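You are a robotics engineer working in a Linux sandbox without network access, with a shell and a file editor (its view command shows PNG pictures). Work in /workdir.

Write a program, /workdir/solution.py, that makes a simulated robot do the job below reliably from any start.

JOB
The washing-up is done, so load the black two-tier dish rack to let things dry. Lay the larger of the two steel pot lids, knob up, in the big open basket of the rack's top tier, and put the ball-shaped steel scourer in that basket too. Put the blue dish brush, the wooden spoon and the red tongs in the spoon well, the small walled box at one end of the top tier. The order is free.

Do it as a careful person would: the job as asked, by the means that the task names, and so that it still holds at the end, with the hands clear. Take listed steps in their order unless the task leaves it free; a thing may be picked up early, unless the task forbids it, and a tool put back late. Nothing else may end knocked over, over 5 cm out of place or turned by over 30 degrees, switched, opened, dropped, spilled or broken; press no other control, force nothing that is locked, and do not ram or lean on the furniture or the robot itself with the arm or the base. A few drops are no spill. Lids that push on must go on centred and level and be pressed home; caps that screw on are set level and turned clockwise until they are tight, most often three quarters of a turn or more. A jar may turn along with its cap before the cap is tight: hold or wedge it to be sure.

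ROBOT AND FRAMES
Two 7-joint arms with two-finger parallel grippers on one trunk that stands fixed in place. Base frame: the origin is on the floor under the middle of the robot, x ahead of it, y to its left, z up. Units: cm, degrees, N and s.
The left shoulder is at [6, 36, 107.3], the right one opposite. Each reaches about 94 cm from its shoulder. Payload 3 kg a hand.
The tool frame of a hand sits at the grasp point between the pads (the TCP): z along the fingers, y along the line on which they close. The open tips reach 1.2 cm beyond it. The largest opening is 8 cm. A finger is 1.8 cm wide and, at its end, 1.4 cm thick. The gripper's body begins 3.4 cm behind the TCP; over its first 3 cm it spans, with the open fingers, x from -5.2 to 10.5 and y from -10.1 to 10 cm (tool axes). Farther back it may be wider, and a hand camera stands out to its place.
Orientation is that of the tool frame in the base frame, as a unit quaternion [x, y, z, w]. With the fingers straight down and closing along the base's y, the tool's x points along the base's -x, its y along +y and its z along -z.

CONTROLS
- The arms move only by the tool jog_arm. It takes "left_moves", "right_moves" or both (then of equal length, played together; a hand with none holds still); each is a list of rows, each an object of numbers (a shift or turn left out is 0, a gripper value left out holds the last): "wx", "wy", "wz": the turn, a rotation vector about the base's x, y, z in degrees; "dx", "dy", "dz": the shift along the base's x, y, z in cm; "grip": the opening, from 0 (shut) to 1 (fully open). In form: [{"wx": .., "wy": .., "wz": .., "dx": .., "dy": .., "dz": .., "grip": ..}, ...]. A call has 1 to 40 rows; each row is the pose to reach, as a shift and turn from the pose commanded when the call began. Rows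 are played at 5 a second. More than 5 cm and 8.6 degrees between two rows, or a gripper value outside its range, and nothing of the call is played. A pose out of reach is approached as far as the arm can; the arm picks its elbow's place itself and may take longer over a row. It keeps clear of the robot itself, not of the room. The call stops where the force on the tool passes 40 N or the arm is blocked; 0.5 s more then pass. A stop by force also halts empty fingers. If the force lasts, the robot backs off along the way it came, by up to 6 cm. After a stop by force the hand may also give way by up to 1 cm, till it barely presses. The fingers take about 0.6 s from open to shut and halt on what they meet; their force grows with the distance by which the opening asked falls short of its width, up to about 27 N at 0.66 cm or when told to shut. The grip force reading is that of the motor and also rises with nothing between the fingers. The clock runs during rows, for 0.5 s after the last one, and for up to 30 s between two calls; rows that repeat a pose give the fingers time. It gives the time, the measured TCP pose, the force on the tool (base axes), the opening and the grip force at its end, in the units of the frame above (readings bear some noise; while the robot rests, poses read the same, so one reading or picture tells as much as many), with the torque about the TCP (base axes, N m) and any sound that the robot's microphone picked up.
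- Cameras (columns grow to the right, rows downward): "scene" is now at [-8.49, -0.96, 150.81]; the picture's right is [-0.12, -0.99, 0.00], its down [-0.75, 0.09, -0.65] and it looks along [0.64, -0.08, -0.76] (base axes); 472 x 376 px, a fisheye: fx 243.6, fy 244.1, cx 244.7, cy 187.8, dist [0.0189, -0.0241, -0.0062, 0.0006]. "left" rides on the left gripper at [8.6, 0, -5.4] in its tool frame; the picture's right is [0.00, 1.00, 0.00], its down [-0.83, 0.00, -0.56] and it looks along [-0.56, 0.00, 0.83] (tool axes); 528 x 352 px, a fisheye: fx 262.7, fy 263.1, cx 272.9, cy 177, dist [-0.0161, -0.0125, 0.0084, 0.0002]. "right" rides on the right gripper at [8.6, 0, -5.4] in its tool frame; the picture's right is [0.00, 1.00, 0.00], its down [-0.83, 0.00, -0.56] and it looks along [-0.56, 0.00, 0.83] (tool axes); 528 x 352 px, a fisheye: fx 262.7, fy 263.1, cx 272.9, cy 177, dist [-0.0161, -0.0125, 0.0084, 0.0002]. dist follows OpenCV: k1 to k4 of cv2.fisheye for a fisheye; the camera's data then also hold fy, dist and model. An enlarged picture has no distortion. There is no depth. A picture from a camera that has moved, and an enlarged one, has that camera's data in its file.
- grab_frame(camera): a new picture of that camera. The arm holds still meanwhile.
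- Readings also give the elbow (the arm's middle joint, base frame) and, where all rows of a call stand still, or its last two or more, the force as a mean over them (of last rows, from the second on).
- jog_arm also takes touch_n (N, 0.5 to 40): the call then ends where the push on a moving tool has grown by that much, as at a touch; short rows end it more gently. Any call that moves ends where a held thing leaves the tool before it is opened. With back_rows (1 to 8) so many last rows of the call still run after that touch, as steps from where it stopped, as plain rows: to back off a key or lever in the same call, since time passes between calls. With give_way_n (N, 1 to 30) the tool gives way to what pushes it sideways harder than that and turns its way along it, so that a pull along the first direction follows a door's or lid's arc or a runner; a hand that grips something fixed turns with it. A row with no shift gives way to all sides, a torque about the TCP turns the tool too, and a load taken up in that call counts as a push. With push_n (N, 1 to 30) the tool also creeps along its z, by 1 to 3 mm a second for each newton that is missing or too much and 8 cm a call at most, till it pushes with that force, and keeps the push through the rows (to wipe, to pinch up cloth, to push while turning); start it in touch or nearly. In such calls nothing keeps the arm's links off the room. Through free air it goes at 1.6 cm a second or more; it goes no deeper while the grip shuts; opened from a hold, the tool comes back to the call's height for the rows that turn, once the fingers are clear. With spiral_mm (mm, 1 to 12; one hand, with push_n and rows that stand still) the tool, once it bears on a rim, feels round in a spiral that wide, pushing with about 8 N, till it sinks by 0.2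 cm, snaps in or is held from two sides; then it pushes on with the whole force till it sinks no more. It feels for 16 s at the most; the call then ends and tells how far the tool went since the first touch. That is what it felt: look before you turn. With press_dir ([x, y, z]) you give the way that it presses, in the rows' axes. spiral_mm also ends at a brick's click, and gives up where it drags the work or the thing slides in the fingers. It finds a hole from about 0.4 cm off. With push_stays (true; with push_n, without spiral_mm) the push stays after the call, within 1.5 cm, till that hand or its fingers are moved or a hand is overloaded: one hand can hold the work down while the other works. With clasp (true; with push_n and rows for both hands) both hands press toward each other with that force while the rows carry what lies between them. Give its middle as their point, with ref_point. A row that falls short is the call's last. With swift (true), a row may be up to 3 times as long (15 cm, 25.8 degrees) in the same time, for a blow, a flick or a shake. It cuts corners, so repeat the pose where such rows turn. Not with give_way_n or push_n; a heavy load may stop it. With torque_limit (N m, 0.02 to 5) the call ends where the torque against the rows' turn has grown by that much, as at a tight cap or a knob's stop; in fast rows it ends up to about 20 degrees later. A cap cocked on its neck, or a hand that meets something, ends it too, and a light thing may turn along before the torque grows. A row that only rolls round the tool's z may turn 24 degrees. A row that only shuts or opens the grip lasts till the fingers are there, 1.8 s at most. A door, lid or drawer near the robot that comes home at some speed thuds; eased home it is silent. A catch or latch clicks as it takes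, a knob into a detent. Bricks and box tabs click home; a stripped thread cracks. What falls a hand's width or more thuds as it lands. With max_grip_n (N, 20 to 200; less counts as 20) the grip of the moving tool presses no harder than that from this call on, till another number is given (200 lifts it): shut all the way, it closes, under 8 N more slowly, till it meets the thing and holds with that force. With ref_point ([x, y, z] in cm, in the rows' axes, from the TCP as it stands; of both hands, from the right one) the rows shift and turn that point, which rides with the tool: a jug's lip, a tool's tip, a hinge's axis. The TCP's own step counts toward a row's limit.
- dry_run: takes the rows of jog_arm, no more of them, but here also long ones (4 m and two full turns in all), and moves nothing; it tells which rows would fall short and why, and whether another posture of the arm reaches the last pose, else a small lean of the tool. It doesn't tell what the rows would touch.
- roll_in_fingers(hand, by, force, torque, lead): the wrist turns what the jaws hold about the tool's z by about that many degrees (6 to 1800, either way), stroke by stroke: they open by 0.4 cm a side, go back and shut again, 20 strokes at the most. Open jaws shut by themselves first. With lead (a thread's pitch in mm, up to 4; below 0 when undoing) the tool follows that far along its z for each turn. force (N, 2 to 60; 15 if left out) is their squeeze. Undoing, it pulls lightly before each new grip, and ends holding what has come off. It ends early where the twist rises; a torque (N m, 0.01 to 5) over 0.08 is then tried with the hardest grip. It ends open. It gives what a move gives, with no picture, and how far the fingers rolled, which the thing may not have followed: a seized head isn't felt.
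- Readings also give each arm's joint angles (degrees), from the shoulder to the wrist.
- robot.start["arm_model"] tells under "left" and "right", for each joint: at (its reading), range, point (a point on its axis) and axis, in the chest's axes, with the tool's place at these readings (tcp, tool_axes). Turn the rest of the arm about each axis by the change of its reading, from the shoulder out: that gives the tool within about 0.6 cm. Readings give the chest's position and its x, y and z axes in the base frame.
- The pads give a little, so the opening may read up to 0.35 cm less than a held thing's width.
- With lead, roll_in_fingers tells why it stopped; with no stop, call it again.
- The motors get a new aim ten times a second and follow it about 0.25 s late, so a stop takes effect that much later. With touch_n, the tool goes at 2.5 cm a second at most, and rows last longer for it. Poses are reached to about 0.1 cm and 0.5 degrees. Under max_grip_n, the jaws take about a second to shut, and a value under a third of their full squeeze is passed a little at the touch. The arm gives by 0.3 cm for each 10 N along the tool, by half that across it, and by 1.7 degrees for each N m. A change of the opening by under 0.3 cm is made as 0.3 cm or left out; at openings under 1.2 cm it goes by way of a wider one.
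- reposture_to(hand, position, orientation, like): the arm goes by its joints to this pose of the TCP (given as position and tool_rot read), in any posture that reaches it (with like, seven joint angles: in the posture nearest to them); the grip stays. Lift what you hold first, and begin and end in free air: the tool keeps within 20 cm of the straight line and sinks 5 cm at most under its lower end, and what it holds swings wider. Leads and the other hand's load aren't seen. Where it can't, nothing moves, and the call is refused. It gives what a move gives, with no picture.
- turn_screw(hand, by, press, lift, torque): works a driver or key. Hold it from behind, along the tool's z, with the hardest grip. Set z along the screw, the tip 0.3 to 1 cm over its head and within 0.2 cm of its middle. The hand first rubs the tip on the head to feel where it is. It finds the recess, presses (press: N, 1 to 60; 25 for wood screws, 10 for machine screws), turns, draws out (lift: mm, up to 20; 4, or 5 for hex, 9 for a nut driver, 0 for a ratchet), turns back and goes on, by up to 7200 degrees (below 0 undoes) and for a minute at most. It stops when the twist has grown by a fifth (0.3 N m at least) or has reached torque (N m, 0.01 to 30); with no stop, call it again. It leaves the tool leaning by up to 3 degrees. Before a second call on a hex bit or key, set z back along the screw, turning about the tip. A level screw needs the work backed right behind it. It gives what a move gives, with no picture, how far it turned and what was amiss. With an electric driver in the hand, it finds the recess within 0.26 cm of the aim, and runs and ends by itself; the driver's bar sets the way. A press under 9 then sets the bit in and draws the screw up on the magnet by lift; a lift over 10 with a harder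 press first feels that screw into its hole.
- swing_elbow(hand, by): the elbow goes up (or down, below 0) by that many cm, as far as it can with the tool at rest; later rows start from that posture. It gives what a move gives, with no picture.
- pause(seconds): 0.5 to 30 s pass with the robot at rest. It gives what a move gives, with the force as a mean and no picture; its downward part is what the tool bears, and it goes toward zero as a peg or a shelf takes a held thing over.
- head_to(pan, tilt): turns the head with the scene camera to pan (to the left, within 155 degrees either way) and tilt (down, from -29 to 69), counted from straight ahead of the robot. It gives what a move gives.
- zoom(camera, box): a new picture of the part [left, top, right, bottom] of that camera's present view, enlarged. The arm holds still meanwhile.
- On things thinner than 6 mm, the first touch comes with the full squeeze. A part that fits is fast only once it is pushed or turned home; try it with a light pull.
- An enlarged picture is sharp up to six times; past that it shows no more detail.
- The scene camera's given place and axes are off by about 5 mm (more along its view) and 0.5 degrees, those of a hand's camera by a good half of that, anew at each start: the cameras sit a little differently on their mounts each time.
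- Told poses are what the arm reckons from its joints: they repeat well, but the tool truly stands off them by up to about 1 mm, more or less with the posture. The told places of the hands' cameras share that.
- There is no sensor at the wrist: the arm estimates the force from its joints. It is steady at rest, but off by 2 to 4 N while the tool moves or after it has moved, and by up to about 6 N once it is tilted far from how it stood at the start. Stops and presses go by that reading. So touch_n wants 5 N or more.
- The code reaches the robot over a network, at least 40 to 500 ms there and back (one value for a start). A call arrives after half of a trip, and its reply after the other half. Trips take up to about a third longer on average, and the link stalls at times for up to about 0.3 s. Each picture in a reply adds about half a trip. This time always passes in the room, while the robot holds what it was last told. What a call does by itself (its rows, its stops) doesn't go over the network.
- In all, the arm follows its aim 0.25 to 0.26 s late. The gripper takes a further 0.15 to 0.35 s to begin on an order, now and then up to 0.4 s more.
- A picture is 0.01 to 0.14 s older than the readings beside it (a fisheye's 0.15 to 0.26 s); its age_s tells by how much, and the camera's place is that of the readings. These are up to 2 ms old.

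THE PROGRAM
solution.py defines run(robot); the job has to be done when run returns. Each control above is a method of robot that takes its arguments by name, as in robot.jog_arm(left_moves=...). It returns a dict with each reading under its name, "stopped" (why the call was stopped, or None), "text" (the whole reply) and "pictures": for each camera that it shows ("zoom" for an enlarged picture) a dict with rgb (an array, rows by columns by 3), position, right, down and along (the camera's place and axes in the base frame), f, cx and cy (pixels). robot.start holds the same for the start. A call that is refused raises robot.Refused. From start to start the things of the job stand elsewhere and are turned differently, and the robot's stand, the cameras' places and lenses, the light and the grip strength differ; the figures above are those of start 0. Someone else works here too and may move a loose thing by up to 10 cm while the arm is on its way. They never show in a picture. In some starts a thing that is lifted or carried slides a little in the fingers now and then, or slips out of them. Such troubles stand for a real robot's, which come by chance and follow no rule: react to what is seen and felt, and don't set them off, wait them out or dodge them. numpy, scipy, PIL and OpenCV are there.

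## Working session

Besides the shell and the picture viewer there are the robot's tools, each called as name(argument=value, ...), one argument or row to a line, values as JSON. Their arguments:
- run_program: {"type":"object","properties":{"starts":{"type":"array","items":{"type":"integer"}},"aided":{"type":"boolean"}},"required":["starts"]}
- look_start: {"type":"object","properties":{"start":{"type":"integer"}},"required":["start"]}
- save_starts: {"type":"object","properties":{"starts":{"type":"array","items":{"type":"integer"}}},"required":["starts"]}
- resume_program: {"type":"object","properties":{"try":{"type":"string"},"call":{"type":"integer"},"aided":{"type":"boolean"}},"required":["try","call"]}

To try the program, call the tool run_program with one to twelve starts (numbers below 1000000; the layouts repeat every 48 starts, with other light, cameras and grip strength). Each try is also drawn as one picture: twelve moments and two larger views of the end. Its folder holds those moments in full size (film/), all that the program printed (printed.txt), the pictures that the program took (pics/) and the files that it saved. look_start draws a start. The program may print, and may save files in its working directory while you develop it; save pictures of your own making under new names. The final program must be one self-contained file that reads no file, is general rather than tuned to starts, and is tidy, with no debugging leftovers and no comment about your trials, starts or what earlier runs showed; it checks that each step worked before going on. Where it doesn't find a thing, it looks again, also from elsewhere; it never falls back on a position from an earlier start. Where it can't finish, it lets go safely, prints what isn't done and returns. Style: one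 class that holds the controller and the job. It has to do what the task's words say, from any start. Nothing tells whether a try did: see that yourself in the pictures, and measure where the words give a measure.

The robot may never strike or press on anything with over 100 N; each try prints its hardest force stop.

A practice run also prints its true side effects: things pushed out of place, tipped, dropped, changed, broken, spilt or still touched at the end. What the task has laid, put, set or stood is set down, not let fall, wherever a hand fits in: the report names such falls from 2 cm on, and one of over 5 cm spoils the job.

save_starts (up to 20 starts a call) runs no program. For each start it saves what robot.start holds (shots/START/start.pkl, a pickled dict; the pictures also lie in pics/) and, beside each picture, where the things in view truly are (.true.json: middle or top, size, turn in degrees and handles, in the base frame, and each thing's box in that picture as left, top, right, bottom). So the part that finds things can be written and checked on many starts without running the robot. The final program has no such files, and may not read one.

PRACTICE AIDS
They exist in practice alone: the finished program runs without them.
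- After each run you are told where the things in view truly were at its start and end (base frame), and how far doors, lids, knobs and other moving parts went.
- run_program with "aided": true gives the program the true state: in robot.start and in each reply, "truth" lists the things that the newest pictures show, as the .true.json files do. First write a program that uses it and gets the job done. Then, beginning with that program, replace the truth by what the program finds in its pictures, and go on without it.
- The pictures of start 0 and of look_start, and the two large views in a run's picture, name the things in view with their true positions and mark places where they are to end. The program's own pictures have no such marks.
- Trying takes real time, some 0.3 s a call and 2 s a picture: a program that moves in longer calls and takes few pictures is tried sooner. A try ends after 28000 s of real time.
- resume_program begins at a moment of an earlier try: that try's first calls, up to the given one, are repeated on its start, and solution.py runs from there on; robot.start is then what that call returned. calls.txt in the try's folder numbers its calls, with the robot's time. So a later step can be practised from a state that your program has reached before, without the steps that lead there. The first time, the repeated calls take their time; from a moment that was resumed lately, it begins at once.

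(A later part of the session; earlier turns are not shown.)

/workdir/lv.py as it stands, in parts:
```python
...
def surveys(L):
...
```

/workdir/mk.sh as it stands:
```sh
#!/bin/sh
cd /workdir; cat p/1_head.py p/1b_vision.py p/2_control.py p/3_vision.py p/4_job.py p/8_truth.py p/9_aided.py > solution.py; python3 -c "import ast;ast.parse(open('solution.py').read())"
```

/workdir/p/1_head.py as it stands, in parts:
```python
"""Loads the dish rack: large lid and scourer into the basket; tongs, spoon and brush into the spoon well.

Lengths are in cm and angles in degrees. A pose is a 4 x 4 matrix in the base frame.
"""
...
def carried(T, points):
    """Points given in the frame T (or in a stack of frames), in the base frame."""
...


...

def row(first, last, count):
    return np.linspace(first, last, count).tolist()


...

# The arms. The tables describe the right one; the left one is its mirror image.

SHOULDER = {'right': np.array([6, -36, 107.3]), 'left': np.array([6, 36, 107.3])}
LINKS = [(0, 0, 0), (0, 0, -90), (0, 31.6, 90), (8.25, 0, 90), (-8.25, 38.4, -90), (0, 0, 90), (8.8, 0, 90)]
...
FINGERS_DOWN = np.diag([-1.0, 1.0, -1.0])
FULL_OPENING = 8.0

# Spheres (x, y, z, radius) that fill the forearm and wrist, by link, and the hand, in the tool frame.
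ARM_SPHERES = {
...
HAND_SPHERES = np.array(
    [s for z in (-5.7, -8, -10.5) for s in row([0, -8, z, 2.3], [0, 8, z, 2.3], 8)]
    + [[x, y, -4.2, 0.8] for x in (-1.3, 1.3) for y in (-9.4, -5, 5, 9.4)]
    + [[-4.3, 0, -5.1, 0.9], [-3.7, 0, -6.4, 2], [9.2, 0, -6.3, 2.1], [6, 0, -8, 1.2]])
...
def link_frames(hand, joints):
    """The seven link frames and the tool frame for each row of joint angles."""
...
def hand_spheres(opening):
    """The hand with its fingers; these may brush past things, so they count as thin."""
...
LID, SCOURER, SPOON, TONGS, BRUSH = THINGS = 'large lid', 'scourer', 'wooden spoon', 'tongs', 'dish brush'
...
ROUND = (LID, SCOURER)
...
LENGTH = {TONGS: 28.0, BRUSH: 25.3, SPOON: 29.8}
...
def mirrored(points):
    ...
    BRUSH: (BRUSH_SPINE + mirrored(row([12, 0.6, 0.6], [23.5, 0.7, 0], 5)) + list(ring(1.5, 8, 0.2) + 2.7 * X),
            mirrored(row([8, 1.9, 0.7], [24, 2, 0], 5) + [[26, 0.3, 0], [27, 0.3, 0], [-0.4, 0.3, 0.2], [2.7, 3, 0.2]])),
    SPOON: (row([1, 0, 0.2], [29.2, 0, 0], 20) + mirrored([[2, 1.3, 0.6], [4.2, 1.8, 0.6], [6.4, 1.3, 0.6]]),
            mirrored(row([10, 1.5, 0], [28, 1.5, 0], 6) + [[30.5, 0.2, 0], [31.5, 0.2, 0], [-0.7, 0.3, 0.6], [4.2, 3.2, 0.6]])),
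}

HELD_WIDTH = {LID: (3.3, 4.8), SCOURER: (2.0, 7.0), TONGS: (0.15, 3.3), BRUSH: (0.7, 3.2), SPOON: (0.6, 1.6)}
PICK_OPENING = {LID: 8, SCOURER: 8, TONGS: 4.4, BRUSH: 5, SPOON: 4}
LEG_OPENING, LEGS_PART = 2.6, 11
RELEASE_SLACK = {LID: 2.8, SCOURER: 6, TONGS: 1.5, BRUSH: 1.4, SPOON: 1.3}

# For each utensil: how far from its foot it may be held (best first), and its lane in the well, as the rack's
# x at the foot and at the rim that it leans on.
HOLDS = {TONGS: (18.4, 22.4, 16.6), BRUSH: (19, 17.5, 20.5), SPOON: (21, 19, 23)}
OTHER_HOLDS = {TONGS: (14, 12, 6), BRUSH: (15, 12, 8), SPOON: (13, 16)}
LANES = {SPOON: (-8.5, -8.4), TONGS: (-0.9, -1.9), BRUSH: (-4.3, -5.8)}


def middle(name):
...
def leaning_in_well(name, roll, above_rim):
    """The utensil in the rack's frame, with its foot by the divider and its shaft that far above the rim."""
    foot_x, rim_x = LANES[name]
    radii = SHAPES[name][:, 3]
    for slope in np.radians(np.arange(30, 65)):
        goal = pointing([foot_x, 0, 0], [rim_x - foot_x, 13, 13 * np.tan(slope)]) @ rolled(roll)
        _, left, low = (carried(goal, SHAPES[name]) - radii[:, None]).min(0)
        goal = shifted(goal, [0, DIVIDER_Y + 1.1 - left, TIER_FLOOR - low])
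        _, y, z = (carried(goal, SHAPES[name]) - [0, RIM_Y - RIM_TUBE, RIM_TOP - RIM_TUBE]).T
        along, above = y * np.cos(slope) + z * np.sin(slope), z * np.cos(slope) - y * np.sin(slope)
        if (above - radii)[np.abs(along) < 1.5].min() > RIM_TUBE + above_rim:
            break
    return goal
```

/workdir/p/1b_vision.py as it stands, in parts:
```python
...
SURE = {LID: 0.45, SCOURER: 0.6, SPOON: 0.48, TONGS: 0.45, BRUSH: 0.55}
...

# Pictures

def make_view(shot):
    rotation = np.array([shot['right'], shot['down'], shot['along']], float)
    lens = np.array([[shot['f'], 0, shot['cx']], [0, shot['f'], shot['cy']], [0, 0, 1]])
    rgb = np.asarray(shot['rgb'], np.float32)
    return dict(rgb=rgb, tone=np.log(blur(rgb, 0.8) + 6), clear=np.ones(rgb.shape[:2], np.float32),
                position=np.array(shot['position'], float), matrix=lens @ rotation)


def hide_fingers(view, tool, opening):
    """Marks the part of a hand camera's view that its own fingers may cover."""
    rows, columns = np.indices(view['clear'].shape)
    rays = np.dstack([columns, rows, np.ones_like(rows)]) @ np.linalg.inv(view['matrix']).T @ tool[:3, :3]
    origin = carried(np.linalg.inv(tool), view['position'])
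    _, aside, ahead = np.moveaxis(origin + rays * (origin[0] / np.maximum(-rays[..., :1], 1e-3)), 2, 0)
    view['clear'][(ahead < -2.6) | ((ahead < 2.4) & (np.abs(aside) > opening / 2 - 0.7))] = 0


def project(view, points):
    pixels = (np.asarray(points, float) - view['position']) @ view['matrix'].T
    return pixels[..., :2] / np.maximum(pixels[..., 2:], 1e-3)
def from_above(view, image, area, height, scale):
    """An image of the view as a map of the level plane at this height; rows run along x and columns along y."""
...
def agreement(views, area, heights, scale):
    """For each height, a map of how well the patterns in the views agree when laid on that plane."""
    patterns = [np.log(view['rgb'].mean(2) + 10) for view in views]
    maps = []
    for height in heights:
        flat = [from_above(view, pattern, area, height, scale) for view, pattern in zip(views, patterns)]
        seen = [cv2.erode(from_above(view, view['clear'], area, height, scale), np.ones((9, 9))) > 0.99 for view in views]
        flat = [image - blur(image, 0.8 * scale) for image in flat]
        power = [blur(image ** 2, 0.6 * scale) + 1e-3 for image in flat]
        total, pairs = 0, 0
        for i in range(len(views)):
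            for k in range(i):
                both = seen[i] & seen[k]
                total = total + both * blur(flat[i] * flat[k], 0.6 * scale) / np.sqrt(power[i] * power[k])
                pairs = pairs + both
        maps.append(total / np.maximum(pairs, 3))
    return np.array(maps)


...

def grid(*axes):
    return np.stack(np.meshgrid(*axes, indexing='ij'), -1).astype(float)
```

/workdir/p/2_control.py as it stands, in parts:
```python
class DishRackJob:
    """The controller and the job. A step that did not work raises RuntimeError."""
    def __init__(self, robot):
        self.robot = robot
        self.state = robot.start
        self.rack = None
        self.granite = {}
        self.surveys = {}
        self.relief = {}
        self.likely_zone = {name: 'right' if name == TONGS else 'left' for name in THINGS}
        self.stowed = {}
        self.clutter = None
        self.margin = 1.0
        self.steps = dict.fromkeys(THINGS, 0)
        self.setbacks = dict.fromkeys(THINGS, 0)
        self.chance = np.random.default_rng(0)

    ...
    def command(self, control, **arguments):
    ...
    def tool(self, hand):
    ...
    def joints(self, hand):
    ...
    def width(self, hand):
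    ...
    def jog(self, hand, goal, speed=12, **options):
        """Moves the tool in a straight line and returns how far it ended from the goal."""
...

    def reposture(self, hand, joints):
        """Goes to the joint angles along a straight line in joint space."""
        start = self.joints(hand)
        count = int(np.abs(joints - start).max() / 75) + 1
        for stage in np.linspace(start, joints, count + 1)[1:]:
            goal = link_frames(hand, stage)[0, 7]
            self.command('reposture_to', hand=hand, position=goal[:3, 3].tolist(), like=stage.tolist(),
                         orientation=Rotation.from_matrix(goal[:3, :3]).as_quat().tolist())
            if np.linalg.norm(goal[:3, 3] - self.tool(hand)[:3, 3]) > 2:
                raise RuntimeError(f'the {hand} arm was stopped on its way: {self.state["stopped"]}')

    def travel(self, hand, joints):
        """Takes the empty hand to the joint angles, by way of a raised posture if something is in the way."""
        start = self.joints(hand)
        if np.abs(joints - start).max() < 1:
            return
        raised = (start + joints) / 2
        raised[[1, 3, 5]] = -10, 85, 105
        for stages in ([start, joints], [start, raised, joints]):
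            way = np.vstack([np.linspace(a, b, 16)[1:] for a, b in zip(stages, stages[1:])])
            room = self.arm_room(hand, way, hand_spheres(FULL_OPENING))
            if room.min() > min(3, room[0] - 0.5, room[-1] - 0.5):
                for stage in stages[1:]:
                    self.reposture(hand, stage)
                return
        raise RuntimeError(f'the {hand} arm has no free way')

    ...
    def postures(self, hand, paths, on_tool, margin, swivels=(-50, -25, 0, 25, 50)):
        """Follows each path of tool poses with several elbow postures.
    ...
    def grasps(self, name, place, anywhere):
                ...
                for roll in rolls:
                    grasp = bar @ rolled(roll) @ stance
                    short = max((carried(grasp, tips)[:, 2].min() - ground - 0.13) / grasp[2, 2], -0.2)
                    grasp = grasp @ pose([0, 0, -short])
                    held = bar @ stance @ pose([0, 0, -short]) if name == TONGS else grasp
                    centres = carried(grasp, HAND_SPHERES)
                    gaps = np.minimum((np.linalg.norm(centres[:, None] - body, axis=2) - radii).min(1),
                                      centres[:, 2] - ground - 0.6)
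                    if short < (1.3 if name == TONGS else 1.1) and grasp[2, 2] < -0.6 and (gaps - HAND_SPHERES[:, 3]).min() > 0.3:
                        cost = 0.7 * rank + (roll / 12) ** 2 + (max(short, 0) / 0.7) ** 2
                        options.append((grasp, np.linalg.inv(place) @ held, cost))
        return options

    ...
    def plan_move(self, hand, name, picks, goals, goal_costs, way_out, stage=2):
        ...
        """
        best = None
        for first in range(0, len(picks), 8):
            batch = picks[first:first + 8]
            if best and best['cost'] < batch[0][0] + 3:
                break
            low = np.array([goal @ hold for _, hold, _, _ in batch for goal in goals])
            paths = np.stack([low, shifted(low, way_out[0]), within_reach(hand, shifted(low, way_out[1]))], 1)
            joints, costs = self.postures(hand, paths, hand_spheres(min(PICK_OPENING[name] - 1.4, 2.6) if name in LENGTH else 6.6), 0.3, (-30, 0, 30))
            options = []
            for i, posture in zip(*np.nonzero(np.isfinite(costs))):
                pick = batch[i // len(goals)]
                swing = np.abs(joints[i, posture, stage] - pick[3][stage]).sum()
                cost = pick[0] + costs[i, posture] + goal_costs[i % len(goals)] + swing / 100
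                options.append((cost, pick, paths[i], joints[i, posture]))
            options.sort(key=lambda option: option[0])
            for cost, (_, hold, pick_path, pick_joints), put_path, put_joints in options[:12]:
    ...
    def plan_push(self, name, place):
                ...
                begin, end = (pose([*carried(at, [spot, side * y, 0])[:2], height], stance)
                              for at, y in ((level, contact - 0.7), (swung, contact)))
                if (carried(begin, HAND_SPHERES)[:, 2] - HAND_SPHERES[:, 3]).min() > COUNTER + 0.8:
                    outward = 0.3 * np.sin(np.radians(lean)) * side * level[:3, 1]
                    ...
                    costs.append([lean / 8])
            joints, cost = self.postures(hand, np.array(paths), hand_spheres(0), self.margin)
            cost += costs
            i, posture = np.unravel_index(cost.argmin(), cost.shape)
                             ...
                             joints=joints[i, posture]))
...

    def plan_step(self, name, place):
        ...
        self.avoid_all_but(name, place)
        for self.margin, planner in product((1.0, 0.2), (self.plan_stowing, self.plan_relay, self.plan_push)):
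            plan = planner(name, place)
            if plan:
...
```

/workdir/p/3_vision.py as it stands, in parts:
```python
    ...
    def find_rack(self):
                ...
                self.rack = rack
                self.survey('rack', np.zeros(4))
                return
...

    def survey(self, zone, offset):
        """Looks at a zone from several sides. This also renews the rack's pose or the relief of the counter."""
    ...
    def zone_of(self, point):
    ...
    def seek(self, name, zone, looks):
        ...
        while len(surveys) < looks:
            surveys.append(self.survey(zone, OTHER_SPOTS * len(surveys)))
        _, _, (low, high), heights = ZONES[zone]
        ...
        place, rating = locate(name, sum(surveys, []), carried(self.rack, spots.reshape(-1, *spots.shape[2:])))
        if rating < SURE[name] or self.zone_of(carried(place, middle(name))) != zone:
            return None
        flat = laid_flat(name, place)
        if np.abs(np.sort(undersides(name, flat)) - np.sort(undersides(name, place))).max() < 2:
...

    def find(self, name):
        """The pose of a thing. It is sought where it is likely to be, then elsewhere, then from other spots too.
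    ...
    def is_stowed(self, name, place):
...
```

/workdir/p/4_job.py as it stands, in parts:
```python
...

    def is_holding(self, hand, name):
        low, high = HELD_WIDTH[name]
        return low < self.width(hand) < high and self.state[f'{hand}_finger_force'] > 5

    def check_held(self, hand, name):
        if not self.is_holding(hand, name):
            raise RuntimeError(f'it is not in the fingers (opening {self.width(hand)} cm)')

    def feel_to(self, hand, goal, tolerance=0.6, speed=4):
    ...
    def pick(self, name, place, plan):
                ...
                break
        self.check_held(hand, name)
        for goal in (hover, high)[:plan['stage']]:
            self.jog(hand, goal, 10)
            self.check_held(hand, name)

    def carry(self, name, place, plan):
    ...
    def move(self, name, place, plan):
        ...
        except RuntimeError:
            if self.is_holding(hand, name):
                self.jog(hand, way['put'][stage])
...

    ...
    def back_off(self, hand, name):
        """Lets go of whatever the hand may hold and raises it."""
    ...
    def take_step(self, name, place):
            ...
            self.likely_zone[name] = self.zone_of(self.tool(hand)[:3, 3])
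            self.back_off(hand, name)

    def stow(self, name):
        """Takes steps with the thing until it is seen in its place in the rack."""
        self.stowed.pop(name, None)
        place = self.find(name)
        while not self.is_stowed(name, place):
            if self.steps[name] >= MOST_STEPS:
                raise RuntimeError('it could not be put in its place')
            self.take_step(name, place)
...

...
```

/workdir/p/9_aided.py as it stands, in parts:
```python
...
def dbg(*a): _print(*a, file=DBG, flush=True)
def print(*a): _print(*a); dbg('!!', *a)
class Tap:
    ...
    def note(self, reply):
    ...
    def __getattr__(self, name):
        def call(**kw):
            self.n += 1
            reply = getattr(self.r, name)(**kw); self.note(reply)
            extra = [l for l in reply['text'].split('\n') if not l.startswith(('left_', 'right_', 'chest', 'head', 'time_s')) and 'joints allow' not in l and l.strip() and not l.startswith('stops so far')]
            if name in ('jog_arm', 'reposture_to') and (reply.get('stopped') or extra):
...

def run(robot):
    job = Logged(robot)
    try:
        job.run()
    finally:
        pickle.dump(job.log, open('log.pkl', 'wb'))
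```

View /workdir/a.png

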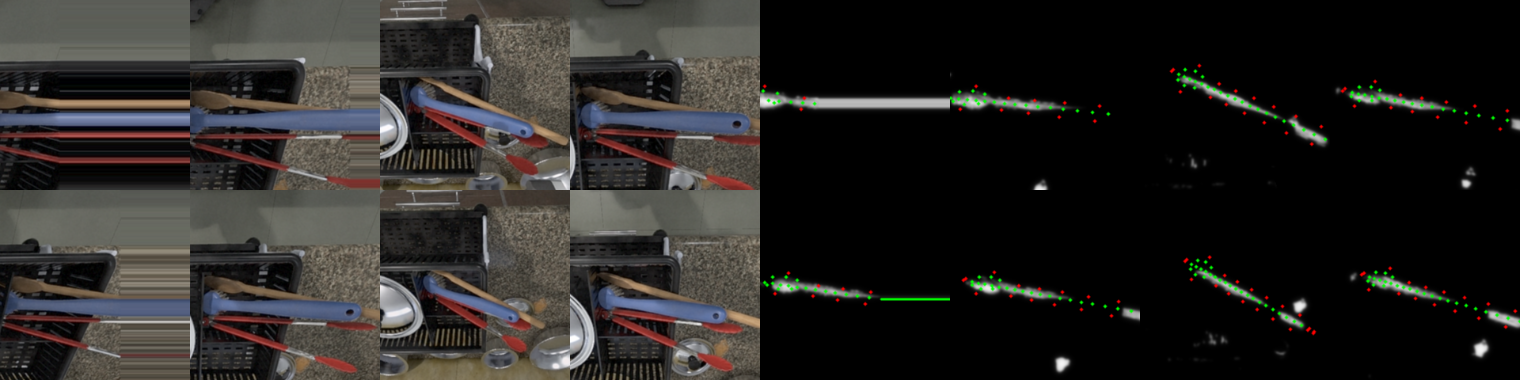

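```bash
cd /workdir; python3 - <<'E'
s=open('p/2_control.py').read()
old=s[s.index("    def reposture(self, hand, joints):"):s.index("    def travel(self")]
new='''    def reposture(self, hand, joints, stride=75):
        """Goes to the joint angles along a straight line in joint space, in shorter stages where one is refused."""
        start = self.joints(hand)
        for stage in np.linspace(start, joints, int(np.abs(joints - start).max() / stride) + 2)[1:]:
            goal = link_frames(hand, stage)[0, 7]
            try:
                self.command('reposture_to', hand=hand, position=goal[:3, 3].tolist(), like=stage.tolist(),
                             orientation=Rotation.from_matrix(goal[:3, :3]).as_quat().tolist())
            except RuntimeError:
                if stride > 20:
                    self.reposture(hand, stage, stride / 2)
                else:
                    self.jog(hand, goal)
            if np.linalg.norm(goal[:3, 3] - self.tool(hand)[:3, 3]) > 2:
                raise RuntimeError(f'the {hand} arm was stopped on its way: {self.state["stopped"]}')

'''
s=s.replace(old,new)
open('p/2_control.py','w').write(s)
s=open('p/3_vision.py').read()
s=s.replace('''        if rating < SURE[name] or self.zone_of(carried(place, middle(name))) != zone:
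            return None
''','''        if place is None or self.zone_of(carried(place, middle(name))) != zone:
            return None
        # What went into the rack earlier may now be half hidden under other things.
        if rating < SURE[name] * (0.5 if name in self.stowed and self.is_stowed(name, place) else 1):
            return None
''')
open('p/3_vision.py','w').write(s)
s=open('p/4_job.py').read()
s=s.replace('''        self.stowed.pop(name, None)
        place = self.find(name)
        while not self.is_stowed(name, place):
''','''        place = self.find(name)
        while not self.is_stowed(name, place):
            self.stowed.pop(name, None)
''')
open('p/4_job.py','w').write(s)
s=open('p/9_aided.py').read()
s=s.replace("            reply = getattr(self.r, name)(**kw); self.note(reply)\n","""            try: reply = getattr(self.r, name)(**kw)
            except self.Refused as e:
                self.n -= 1; h = kw.get('hand'); dbg('   REFUSED', name, e, *([np.array(self.last[h + '_joint angles']), np.array(kw['like']), self.last[h + '_position'], np.array(kw['position'])] if h else [])); raise
            self.note(reply); self.last = reply if 'left_position' in reply else self.last
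""")
open('p/9_aided.py','w').write(s)
E
./mk.sh
```

```text
(no output)
```

resume_program(
  try="runs/017_start14",
  call=229,
  aided=true,
)

```text
start 14: the program crashed; ended at 418 s after 10 calls; force stops 0; side effects: none; picture: runs/018_start14/film.png
truly, at the start (base frame, cm): large steel lid middle [65.2, 9.3, 88.9], turned 15.0 degrees; dish rack top basket top [69.4, -36.5, 103.6], turned -180.0 degrees; steel scourer middle [63.7, 48.5, 87.7], turned 77.0 degrees; dish brush middle [80.1, 30.3, 88.0], turned 13.0 degrees; dish rack spoon well top [64.0, -14.8, 103.6], turned -180.0 degrees; wooden spoon middle [70.0, 40.0, 86.8], turned 180.0 degrees; tongs middle [76.2, -61.2, 87.5], turned 16.0 degrees; dish rack middle [67.5, -29.4, 99.7], turned -180.0 degrees
truly, at the end (base frame, cm): large steel lid middle [68.5, -32.5, 111.1], turned -12.0 degrees; dish rack top basket top [69.1, -36.5, 103.6], turned 180.0 degrees; steel scourer middle [69.1, -46.7, 105.3], turned -25.0 degrees; dish brush middle [80.1, 30.3, 88.0], turned 13.0 degrees; dish rack spoon well top [63.8, -14.8, 103.5], turned 180.0 degrees; wooden spoon middle [60.2, -9.7, 112.8], turned -91.0 degrees; tongs middle [64.9, -9.7, 113.1], turned 93.0 degrees; dish rack middle [67.3, -29.5, 99.7], turned 180.0 degrees
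truly, parts that move: kitchen scale tare button slides from 0 (shut) to 2 (open) mm: -0 at the start, -0 to -0 on the way, -0 at the end; kettle lid turns from 0 (shut) to 82 (open) degrees: -0 at the start, -0 to -0 on the way, -0 at the end; kettle switch turns from 0 (shut) to 14 (open) degrees: 0 at the start, 0 to 0 on the way, 0 at the end; top drawer slides from 0 (shut) to 515 (open) mm: -0 at the start, -0 to -0 on the way, -0 at the end; induction plate heat dial turns from 210 (shut) to 0 (open) degrees: 210 at the start, 210 to 210 on the way, 210 at the end
Traceback (most recent call last):
  File "solution.py", line 1308, in run
    job.run()
    ~~~~~~~^^
  File "solution.py", line 1180, in run
    self.watch_well()
    ~~~~~~~~~~~~~~~^^
  File "solution.py", line 1008, in watch_well
    x, y, z = carried(self.rack, [-5, 28, 36]) - self.robot.start['pictures']['scene']['position']
                                                 ~~~~~~~~~~~~~~~~~~~~~~~~~~~~^^^^^^^^^
KeyError: 'scene'
```

```bash
cd /workdir; python3 - <<'E'
s=open('p/3_vision.py').read()
s=s.replace("self.robot.start['pictures']['scene']['position']","HEAD")
open('p/3_vision.py','w').write(s)
s=open('p/1_head.py').read()
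s=s.replace("SHOULDER = {","HEAD = np.array([-8.5, 0, 151])\nSHOULDER = {")
open('p/1_head.py','w').write(s)
E
./mk.sh
```

```text
(no output)
```

resume_program(
  try="runs/017_start14",
  call=229,
  aided=true,
)

```text
start 14: the program ran to its end; ended at 521 s after 70 calls; force stops 0; side effects: none; picture: runs/019_start14/film.png
truly, at the start (base frame, cm): large steel lid middle [65.2, 9.3, 88.9], turned 15.0 degrees; dish rack top basket top [69.4, -36.5, 103.6], turned -180.0 degrees; steel scourer middle [63.7, 48.5, 87.7], turned 77.0 degrees; dish brush middle [80.1, 30.3, 88.0], turned 13.0 degrees; dish rack spoon well top [64.0, -14.8, 103.6], turned -180.0 degrees; wooden spoon middle [70.0, 40.0, 86.8], turned 180.0 degrees; tongs middle [76.2, -61.2, 87.5], turned 16.0 degrees; dish rack middle [67.5, -29.4, 99.7], turned -180.0 degrees
truly, at the end (base frame, cm): large steel lid middle [68.5, -32.5, 111.1], turned -12.0 degrees; steel scourer middle [69.1, -46.7, 105.3], turned -25.0 degrees; dish brush middle [62.1, -12.1, 112.8], turned -81.0 degrees; dish rack spoon well top [63.8, -14.8, 103.5], turned 180.0 degrees; wooden spoon middle [60.4, -9.6, 112.9], turned -96.0 degrees; tongs middle [64.9, -9.9, 112.9], turned 93.0 degrees
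truly, parts that move: kitchen scale tare button slides from 0 (shut) to 2 (open) mm: -0 at the start, -0 to -0 on the way, -0 at the end; kettle lid turns from 0 (shut) to 82 (open) degrees: -0 at the start, -0 to -0 on the way, -0 at the end; kettle switch turns from 0 (shut) to 14 (open) degrees: 0 at the start, 0 to 0 on the way, 0 at the end; right low cupboard door turns from 0 (shut) to 108 (open) degrees: 0 at the start, 0 to 0 on the way, 0 at the end
The rack is loaded.
```

```bash
cd /workdir; cut -c1-260 runs/019_start14/debug.txt; for s in 3 11 24 40; do echo == $s; grep -E "held w|STOWED|!!|heard|plan" runs/017_start$s/debug.txt | cut -c1-170; done
```

```text
#10 t=418 rack [ 68.2 -30.4  -0.8] true [ 68.5 -29.9] 180.0
#39 t=450 found large lid [ 0.1 -2.8 22.3] dir [-0.  0.  1.] roll 0 err [-0.2 -0.6 -0. ] STOWED [ 0.4 -2.1 25.1] 1
#39 t=450 found scourer [  0.8 -17.1  18.5] dir [0. 0. 1.] roll 0 err [-0.4 -0.7  0.9] STOWED [  1.2 -16.3  19.3] 0
#39 t=450 found wooden spoon [-8.2 20.2 26.8] dir [-0.   0.7  0.7] roll 0 err [-0.2 -0.8  0.4] STOWED [-8.3 20.5 26.8] 39
#39 t=450 found tongs [-2.  19.9 26.5] dir [-0.   0.8  0.6] roll 180 err [ 0.1 -0.3 -0.3] STOWED [-3.6 20.6 27.1] 39
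#39 t=450 found dish brush [10.7 60.5  1.9] dir [-1.  -0.2 -0.1] roll 0 err [-0.1 -0.2 -0. ]
   plan left direct m 1.0 cost 15.6 hold [17.4  0.1  0.6] z [-0.1  0.1 -1. ] put [ 62.5  -9.8 117.9] 1s
   hover [-0.2 -0.   0. ] err [-0.3 -0.3 -0. ]
   REFUSED reposture_to it found no way there; nothing moved [ 34.4  26.2  -7.5  48.1 -35.3 109.8 -25.7] [ 63.4  29.4 -20.8  46.1 -59.5 105.3 -72.6] [66.37, 17.27, 133.99] [ 59.6   1.  142.9]
   held w 2.43 foot moved [0.5 0.  0.1] err [-0.1  0.1  0.3] err [-0.1  0.5  0.7]
   #55 jog_ t=496 [62.41, -9.43, 119.27] w2.42 touch
#67 t=513 found dish brush [-6.4 17.6 26.8] dir [0.  0.8 0.6] roll -90 err [ 0.2 -0.5 -0.4] STOWED [-6.4 18.2 26.8] 77
!! The rack is loaded.
== 3
   plan right direct m 1.0 cost 3.2 hold [0. 0. 5.] z [ 0.3 -0.2 -1. ] put [ 69.3 -28.2 112.6] 0s
#49 t=81 found large lid [ 0.9 -3.5 21.8] dir [-0. -0.  1.] roll 0 err [-0.1  0.1 -0.5] STOWED [ 1.  -3.6 25.2] 1
   plan left relay m 1.0 cost 0.5 hold [0.  0.  2.1] z [ 0.  0. -1.] put [67.4 14.4 88.1] 6s
   plan right direct m 1.0 cost 6.9 hold [0.  0.  2.1] z [ 0.  0. -1.] put [ 69.  -42.  107.6] 1s
#108 t=197 found scourer [  1.1 -17.5  17.3] dir [0. 0. 1.] roll 0 err [-0.2 -0.4 -0.2] STOWED [  1.3 -17.1  19.3] 0
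   plan left direct m 1.0 cost 4.6 hold [21.   0.   0.7] z [ 0.  0. -1.] put [ 59.8  -0.1 118.3] 0s
   held w 1.13 foot moved [-0.1 -0.  -0.4] err [-0.   0.1 -0.1] err [-0.  -0.  -0.2]
#146 t=270 found wooden spoon [-8.4 20.  26.4] dir [-0.   0.8  0.7] roll 180 err [-0.1 -0.2 -0.1] STOWED [-8.4 19.9 26.8] 39
   plan right direct m 1.0 cost 5.3 hold [18.3 -2.4  0.4] z [-0.1  0.2 -1. ] put [ 68.8  -2.1 117.2] 0s
   held w 0.38 foot moved [-0.1  0.   0.1] err [ 0.1 -0.1  0.1] err [0.1 0.  0.1]
#182 t=334 found tongs [-2.  19.7 26.3] dir [-0.   0.8  0.6] roll 0 err [-0.1  0.2 -0.5] STOWED [-3.4 19.8 27. ] 38
   plan left direct m 1.0 cost 10.2 hold [19.   0.1  0.8] z [ 0.2 -0.1 -1. ] put [ 62.3  -3.2 119.1] 0s
   held w 2.44 foot moved [0. 0. 0.] err [-0.  -0.1 -0.2] err [-0.  -0.1 -0.2]
#219 t=409 found dish brush [-8.1 17.8 26.9] dir [-0.1  0.9  0.5] roll -90 err [-0.1  0.4  0.2] STOWED [-7.6 17.7 26. ] 85
!! The rack is loaded.
== 11
   plan right direct m 1.0 cost 1.2 hold [0. 0. 5.] z [ 0.  0. -1.] put [ 64.7 -33.6 112.6] 0s
#52 t=75 found large lid [ 1.4 -4.  22.2] dir [-0.  0.  1.] roll 0 err [ 0.  -0.3 -0.2] STOWED [ 1.3 -3.6 25.2] 0
   plan right direct m 1.0 cost 11.7 hold [0.  0.  2.1] z [ 0.3  0.2 -1. ] put [ 64.  -47.4 107.6] 0s
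!! scourer: it is not in the fingers (opening 0.0 cm)
   plan right direct m 1.0 cost 8.1 hold [0.  0.  2.1] z [ 0.  0. -1.] put [ 64.  -47.4 107.6] 1s
#108 t=175 found scourer [  1.1 -17.9  18.8] dir [0. 0. 1.] roll 0 err [-0.1 -0.6  0.8] STOWED [  1.2 -17.4  19.7] 6
   plan left direct m 1.0 cost 4.6 hold [21.1  0.   0.8] z [-0.1 -0.  -1. ] put [ 55.3  -5.4 118.5] 0s
   held w 1.13 foot moved [ 0.4  0.  -0.8] err [ 0.  -0.1 -0.3] err [0.1 0.3 0.1]
#145 t=242 found wooden spoon [-8.2 19.9 26.7] dir [0.  0.8 0.6] roll 180 err [ 0.1 -0.5  0. ] STOWED [-8.4 20.3 26.8] 39
   plan right direct m 1.0 cost 12.3 hold [18.7 -2.4 -1. ] z [ 0.3  0.4 -0.9] put [ 59.6  -8.6 118.5] 0s
   held w 0.38 foot moved [-0.2  0.  -0.7] err [-0.1 -0.  -0. ] err [-0.  -0.2  0.2]
#183 t=306 found tongs [-1.8 19.6 26.5] dir [-0.1  0.8  0.6] roll 0 err [ 0.2 -0.1 -0.2] STOWED [-3.5 20.1 26.9] 38
   plan left direct m 1.0 cost 8.0 hold [17.5  0.1  0.6] z [ 0.2 -0.1 -1. ] put [ 57.9  -9.3 117.9] 0s
   held w 2.46 foot moved [ 0.4  0.  -0.1] err [-0.1 -0.1  0.1] err [-0.1  0.2  0.3]
#220 t=375 found dish brush [-6.7 18.5 26.7] dir [-0.   0.8  0.6] roll -90 err [0.3 0.2 0.5] STOWED [-6.8 18.2 26.2] 84
!! The rack is loaded.
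== 24
   plan right direct m 1.0 cost 1.2 hold [0. 0. 5.] z [ 0.  0. -1.] put [ 64.7 -33.5 112.6] 0s
#48 t=87 found large lid [ 1.2 -3.9 22.1] dir [-0.  0.  1.] roll 0 err [ 0.2 -0.1 -0.2] STOWED [ 0.9 -3.8 25.1] 1
   plan left relay m 1.0 cost 0.4 hold [0.  0.  2.1] z [ 0.  0. -1.] put [62.8  9.2 88.1] 8s
!! scourer: the left hand met something on its way
   plan left relay m 1.0 cost 0.5 hold [0.  0.  2.1] z [ 0.  0. -1.] put [62.8  9.2 88.1] 8s
   plan right direct m 1.0 cost 7.7 hold [0.  0.  2.1] z [ 0.  0. -1.] put [ 64.3 -47.2 107.6] 1s
#125 t=249 found scourer [  0.9 -17.1  18.4] dir [0. 0. 1.] roll 0 err [-0.  -0.4  0.8] STOWED [  0.9 -16.7  19.3] 0
   plan left direct m 1.0 cost 4.6 hold [21.   0.   0.7] z [ 0.  0. -1.] put [ 55.1  -5.4 118.3] 0s
   held w 1.1 foot moved [ 0.3 -0.  -0.2] err [-0.  -0.1 -0.2] err [-0.   0.1  0. ]
#163 t=330 found wooden spoon [-8.3 19.9 26.8] dir [0.  0.8 0.6] roll 180 err [ 0.1 -0.3  0.1] STOWED [-8.4 20.1 26.8] 39
   plan right direct m 0.2 cost 24.4 hold [22.7  2.9  1. ] z [ 0.3  0.4 -0.9] put [ 58.6  -4.9 120.6] 2s
   held w 0.49 foot moved [-0.7 -0.1 -0.4] err [-0.1 -0.3 -0.3] err [-0.2  0.3  0.3]
#202 t=411 found tongs [-1.6 19.7 26.6] dir [-0.1  0.8  0.7] roll 180 err [ 0.1  0.2 -0.2] STOWED [-3.2 20.  27. ] 39
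   plan left direct m 1.0 cost 10.5 hold [19.   0.1  0.8] z [ 0.2 -0.1 -1. ] put [ 57.5  -8.2 119. ] 0s
   held w 2.44 foot moved [0.1 0.  0. ] err [-0.   0.2 -0.2] err [-0.   0.3 -0.2]
#238 t=493 found dish brush [-6.5 18.4 26.5] dir [-0.   0.8  0.6] roll -90 err [0.2 0.  0.3] STOWED [-6.6 18.2 26.2] 79
!! The rack is loaded.
== 40
   plan right direct m 1.0 cost 1.3 hold [0. 0. 5.] z [ 0.  0. -1.] put [ 64.4 -33.7 112.6] 0s
#47 t=69 found large lid [ 1.5 -4.1 21.8] dir [-0.  0.  1.] roll 0 err [-0.1 -0.3 -0.6] STOWED [ 1.6 -3.7 25.2] 0
   plan left relay m 1.0 cost 0.5 hold [0.  0.  2.1] z [ 0.  0. -1.] put [62.6  9.  88.1] 8s
   plan right direct m 1.0 cost 7.2 hold [0.  0.  2.1] z [ 0.  0. -1.] put [ 63.9 -47.5 107.6] 1s
!! scourer: it is no longer where it was seen
   plan right direct m 1.0 cost 8.0 hold [0.  0.  2.1] z [ 0.  0. -1.] put [ 63.9 -47.5 107.6] 1s
#126 t=211 found scourer [  0.8 -17.2  18.1] dir [0. 0. 1.] roll 0 err [-0.5 -0.5  0.6] STOWED [  1.3 -16.7  19.3] 0
   plan left direct m 1.0 cost 5.3 hold [19.   0.  -0.6] z [-0. -0. -1.] put [ 54.7  -7.  116.9] 0s
   held w 1.05 foot moved [ 1.3 -0.  -2.1] err [-0.  -0.4 -0.3] err [0.1 0.7 0.2]
#165 t=281 found wooden spoon [-8.4 20.  26.7] dir [0.  0.8 0.6] roll 180 err [-0.  -0.5 -0.1] STOWED [-8.4 20.5 26.8] 39
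   plan right direct m 1.0 cost 8.9 hold [18.3  2.4  0.7] z [-0.   0.3 -0.9] put [ 59.   -8.1 117.4] 0s
   held w 0.33 foot moved [0.1 0.  0.1] err [-0.1 -0.   0.2] err [-0.1  0.   0.3]
#200 t=346 found tongs [-1.7 19.6 26.2] dir [-0.   0.8  0.6] roll 0 err [ 0.  -0.2 -0.4] STOWED [-3.3 20.2 27. ] 38
   plan left direct m 1.0 cost 14.2 hold [20.5  0.2  0.9] z [ 0.2 -0.1 -1. ] put [ 56.9  -7.5 120.2] 0s
   held w 2.43 foot moved [ 1.  -0.  -0.1] err [ 0.  -0.2 -0.2] err [-0.1  0.5  0.5]
#236 t=417 found dish brush [-6.3 18.  26.2] dir [-0.1  0.9  0.5] roll -90 err [ 0.1 -0.3 -0.6] STOWED [-6.2 18.5 26.3] 68
!! The rack is loaded.
```

```bash
cd /workdir; cat p/1_head.py p/1b_vision.py p/2_control.py p/3_vision.py p/4_job.py > /tmp/f.py; awk 'length>120{print FILENAME":"FNR": "length}' p/[1-4]*.py; python3 -m pyflakes /tmp/f.py 2>&1 | head; python3 - <<'E'
import ast,re,collections
src=open('/tmp/f.py').read(); t=ast.parse(src)
names=set()
for n in ast.walk(t):
    if isinstance(n,(ast.FunctionDef,)): names.add(n.name)
    if isinstance(n,ast.Name) and isinstance(n.ctx,ast.Store): names.add(n.id)
print([n for n in names if len(re.findall(r'\b%s\b'%n,src))<2])
E
```

```text
p/1_head.py:257: 121
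p/1_head.py:259: 128
p/1b_vision.py:60: 122
p/2_control.py:220: 130
p/2_control.py:268: 150
python3.13: No module named pyflakes
['__init__']
```

```bash
cd /workdir; python3 - <<'E'
def edit(f,pairs):
    s=open(f).read()
    for a,b in pairs:
        assert s.count(a)==1,(f,a,s.count(a))
        s=s.replace(a,b)
    open(f,'w').write(s)

edit('p/1_head.py',[
("""            mirrored(row([8, 1.9, 0.7], [24, 2, 0], 5) + [[26, 0.3, 0], [27, 0.3, 0], [-0.4, 0.3, 0.2], [2.7, 3, 0.2]])),
""","""            mirrored(row([8, 1.9, 0.7], [24, 2, 0], 5)
                     + [[26, 0.3, 0], [27, 0.3, 0], [-0.4, 0.3, 0.2], [2.7, 3, 0.2]])),
"""),
("""            mirrored(row([10, 1.5, 0], [28, 1.5, 0], 6) + [[30.5, 0.2, 0], [31.5, 0.2, 0], [-0.7, 0.3, 0.6], [4.2, 3.2, 0.6]])),
""","""            mirrored(row([10, 1.5, 0], [28, 1.5, 0], 6)
                     + [[30.5, 0.2, 0], [31.5, 0.2, 0], [-0.7, 0.3, 0.6], [4.2, 3.2, 0.6]])),
"""),
("""HELD_WIDTH = {LID: (3.3, 4.8), SCOURER: (2.0, 7.0), TONGS: (0.15, 3.3), BRUSH: (0.7, 3.2), SPOON: (0.6, 1.6)}
PICK_OPENING = {LID: 8, SCOURER: 8, TONGS: 4.4, BRUSH: 5, SPOON: 4}
LEG_OPENING, LEGS_PART = 2.6, 11
RELEASE_SLACK = {LID: 2.8, SCOURER: 6, TONGS: 1.5, BRUSH: 1.4, SPOON: 1.3}
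""","""# The fingers' opening on coming down, their range in a proper hold, and how much wider they go to let go.
PICK_OPENING = {LID: 8, SCOURER: 8, TONGS: 4.4, BRUSH: 5, SPOON: 4}
HELD_WIDTH = {LID: (3.3, 4.8), SCOURER: (2.0, 7.0), TONGS: (0.15, 3.3), BRUSH: (0.7, 3.2), SPOON: (0.6, 1.6)}
RELEASE_SLACK = {LID: 2.8, SCOURER: 6, TONGS: 1.5, BRUSH: 1.4, SPOON: 1.3}

# A finger fits between the tongs' legs from this far from the hinge on, with the fingers opened by this much.
LEGS_PART, LEG_OPENING = 11, 2.6
"""),
("""# For each utensil: how far from its foot it may be held (best first), and its lane in the well, as the rack's
# x at the foot and at the rim that it leans on.
""","""# For each utensil: how far from its foot it may be held (best first) to go into the well, or just to be shifted,
# and its lane in the well, as the rack's x at the foot and at the rim that it leans on.
"""),
("""LANES = {SPOON: (-8.5, -8.4), TONGS: (-0.9, -1.9), BRUSH: (-4.3, -5.8)}
""","""LANES = {SPOON: (-8.5, -8.4), TONGS: (-0.9, -1.9), BRUSH: (-4.3, -5.8)}
MOST_STEPS = 12
"""),
("FULL_OPENING = 8.0\n","FULL_OPENING = 8.0\nCAMERA_PLACE = np.array([8.6, 0, -5.4])\n"),
("Loads the dish rack: large lid and scourer into the basket; tongs, spoon and brush into the spoon well.\n\n",
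 """Loads the dish rack: large lid and scourer into the basket; spoon, tongs and brush into the spoon well.

Each thing is found by fitting its outline to hand camera pictures from several sides. It is then taken straight
into the rack, or first shifted or pushed to where that can be done, and looked for again after every step.

"""),
("""def row(first, last, count):""","""def grid(*axes):
    return np.stack(np.meshgrid(*axes, indexing='ij'), -1).astype(float)


def row(first, last, count):"""),
("""    return goal

""","""    return goal
"""),
("# The arms. The tables describe the right one; the left one is its mirror image.","# The robot. The tables describe the right arm; the left one is its mirror image."),
])
s=open('p/1b_vision.py').read()
head=s[:s.index("def make_view")]
edit('p/1b_vision.py',[
(head,'''

# Pictures

# How each zone is looked at, in the rack's frame: by which hand, from which spots (x, y, z and the hand's lean
# toward the robot), the corners of the zone, and the heights at which things are sought there.
ZONES = {
    'left': ('left', [(-10, 44, 45, 10), (0, 46, 43, 10), (0, 68, 42, 10), (-10, 66, 44, 10)],
             [(-18, 21), (36, 95)], (0, 2, 4, 7, 10)),
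    'right': ('right', [(-10, -47, 43, 10), (1, -48, 42, 10), (1, -35, 43, 10), (-10, -34, 44, 10)],
              [(-20, -68), (34, -21)], (0, 2, 4, 7, 10)),
    'rack': ('right', [(-10, -14, 58, 10), (-5, 2, 57, 10), (-28, 16, 56, -5), (-5, 16, 56, 10)],
             [(-20, -30), (22, 40)], (18, 20, 22, 24, 26, 28, 30, 32)),
}
SECOND_LOOK_OFFSET = np.array([-6, 5, 4, -8])

# The rating from which a fit counts as the thing.
SURE = {LID: 0.45, SCOURER: 0.6, SPOON: 0.48, TONGS: 0.45, BRUSH: 0.55}


'''),
("""        seen = [cv2.erode(from_above(view, view['clear'], area, height, scale), np.ones((9, 9))) > 0.99 for view in views]
""","""        seen = [cv2.erode(from_above(view, view['clear'], area, height, scale), np.ones((9, 9))) > 0.99
                for view in views]
"""),
("""

def grid(*axes):
    return np.stack(np.meshgrid(*axes, indexing='ij'), -1).astype(float)
""",""),
])
edit('p/2_control.py',[
("""                    if short < (1.3 if name == TONGS else 1.1) and grasp[2, 2] < -0.6 and (gaps - HAND_SPHERES[:, 3]).min() > 0.3:
""","""                    deep_enough = short < (1.3 if name == TONGS else 1.1)
                    if deep_enough and grasp[2, 2] < -0.6 and (gaps - HAND_SPHERES[:, 3]).min() > 0.3:
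"""),
("""self.postures(hand, paths, hand_spheres(min(PICK_OPENING[name] - 1.4, 2.6) if name in LENGTH else 6.6), 0.3, (-30, 0, 30))""",
 """self.postures(hand, paths, hand_spheres(6.6 if name in ROUND else 2.6), 0.3, (-30, 0, 30))"""),
("""            joints, cost = self.postures(hand, np.array(paths), hand_spheres(0), self.margin)
""","""            if not paths:
                continue
            joints, cost = self.postures(hand, np.array(paths), hand_spheres(0), self.margin)
"""),
("""        for self.margin, planner in product((1.0, 0.2), (self.plan_stowing, self.plan_relay, self.plan_push)):
            plan""","""        for margin, planner in product((1.0, 0.2), (self.plan_stowing, self.plan_relay, self.plan_push)):
            self.margin = margin
            plan"""),
("""        self.rack = None
        self.granite = {}
        self.surveys = {}
        self.relief = {}
        self.likely_zone = {name: 'right' if name == TONGS else 'left' for name in THINGS}
        self.stowed = {}
        self.clutter = None
        self.margin = 1.0
""","""        self.rack = None
        self.counter_tone = {}  # by camera
        self.surveys = {}  # the sets of views of each zone since anything was last handled
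        self.relief = {}  # points on what stands in each zone of the counter
        self.likely_zone = {name: 'right' if name == TONGS else 'left' for name in THINGS}
        self.stowed = {}  # the poses of the things that were seen in their places
        self.clutter = None
        self.margin = 1.0
"""),
])
s=open('p/3_vision.py').read().replace('self.granite','self.counter_tone').replace('OTHER_SPOTS','SECOND_LOOK_OFFSET'); open('p/3_vision.py','w').write(s)
s=open('p/9_aided.py').read().replace('self.granite','self.counter_tone'); open('p/9_aided.py','w').write(s)
edit('p/4_job.py',[
("""    def is_holding(self, hand, name):
        low, high = HELD_WIDTH[name]
        return low < self.width(hand) < high and self.state[f'{hand}_finger_force'] > 5

    def check_held(self, hand, name):
        if not self.is_holding(hand, name):
            raise RuntimeError(f'it is not in the fingers (opening {self.width(hand)} cm)')
""","""    def is_holding(self, hand):
        return self.width(hand) > 0.15 and self.state[f'{hand}_finger_force'] > 5

    def check_held(self, hand):
        if not self.is_holding(hand):
            raise RuntimeError('it has left the fingers')
"""),
("""        self.check_held(hand, name)
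        for goal in (hover, high)[:plan['stage']]:
            self.jog(hand, goal, 10)
            self.check_held(hand, name)
""","""        if not HELD_WIDTH[name][0] < self.width(hand) < HELD_WIDTH[name][1]:
            raise RuntimeError(f'the fingers did not take it (opening {self.width(hand)} cm)')
        for goal in (hover, high)[:plan['stage']]:
            self.jog(hand, goal, 10)
            self.check_held(hand)
"""),
("""            if self.is_holding(hand, name):""","""            if self.is_holding(hand):"""),
("""            self.back_off(hand, name)
""","""            self.back_off(hand, name)
            self.surveys['rack'] = [self.survey('rack', 0)]
"""),
])
s=open('p/4_job.py').read().replace('self.check_held(hand, name)','self.check_held(hand)'); open('p/4_job.py','w').write(s)
s=open('p/3_vision.py').read().replace("self.survey('rack', np.zeros(4))","self.survey('rack', 0)"); open('p/3_vision.py','w').write(s)
open('p/5_run.py','w').write('''

def run(robot):
    DishRackJob(robot).run()
''')
open('final.sh','w').write('''#!/bin/sh
cd /workdir; cat p/1_head.py p/1b_vision.py p/2_control.py p/3_vision.py p/4_job.py p/5_run.py > solution.py; python3 -c "import ast;ast.parse(open('solution.py').read())"
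''')
E
chmod +x final.sh; ./mk.sh; awk 'length>120{print FILENAME":"FNR": "length}' p/[1-4]*.py; python3 t8.py all 0 | cut -c1-120
cat > st.sh <<'E'
#!/bin/sh
# short digest of a run's debug files
for d in runs/$1_start*; do echo "== $d"; grep -E "!!|heard|REFUSED|NOT FOUND|push|m 0.2" $d/debug.txt | cut -c1-${2:-150}; done
E
chmod +x st.sh
```

```text
0 [0. 0.] large lid    right m1.0 cost 1.2 0.2s DIRECT room 4.3 3.8 hold [0. 0. 5.] z [ 0.  0. -1.] [ 0.  0. -1.] 
0 [0. 0.] scourer      right m1.0 cost 9.7 0.1s DIRECT room 5.0 1.2 hold [0.  0.  2.1] z [ 0.2  0.2 -1. ] [ 0.  -0.3 -1.
0 [0. 0.] wooden spoon left m1.0 cost 4.4 0.1s DIRECT room 2.8 5.0 hold [21.   0.   0.7] z [ 0.  0. -1.] [ 0.   0.7 -0.7
0 [0. 0.] tongs        right m1.0 cost 3.1 0.2s DIRECT room 4.6 3.4 hold [18.3 -2.4  0.1] z [ 0.3  0.3 -0.9] [-0.1  0.3 
0 [0. 0.] dish brush   left m1.0 cost 7.2 0.2s DIRECT room 2.2 2.8 hold [18.9  0.1  0.7] z [ 0.2  0.1 -1. ] [ 0.2  0.8 -
```

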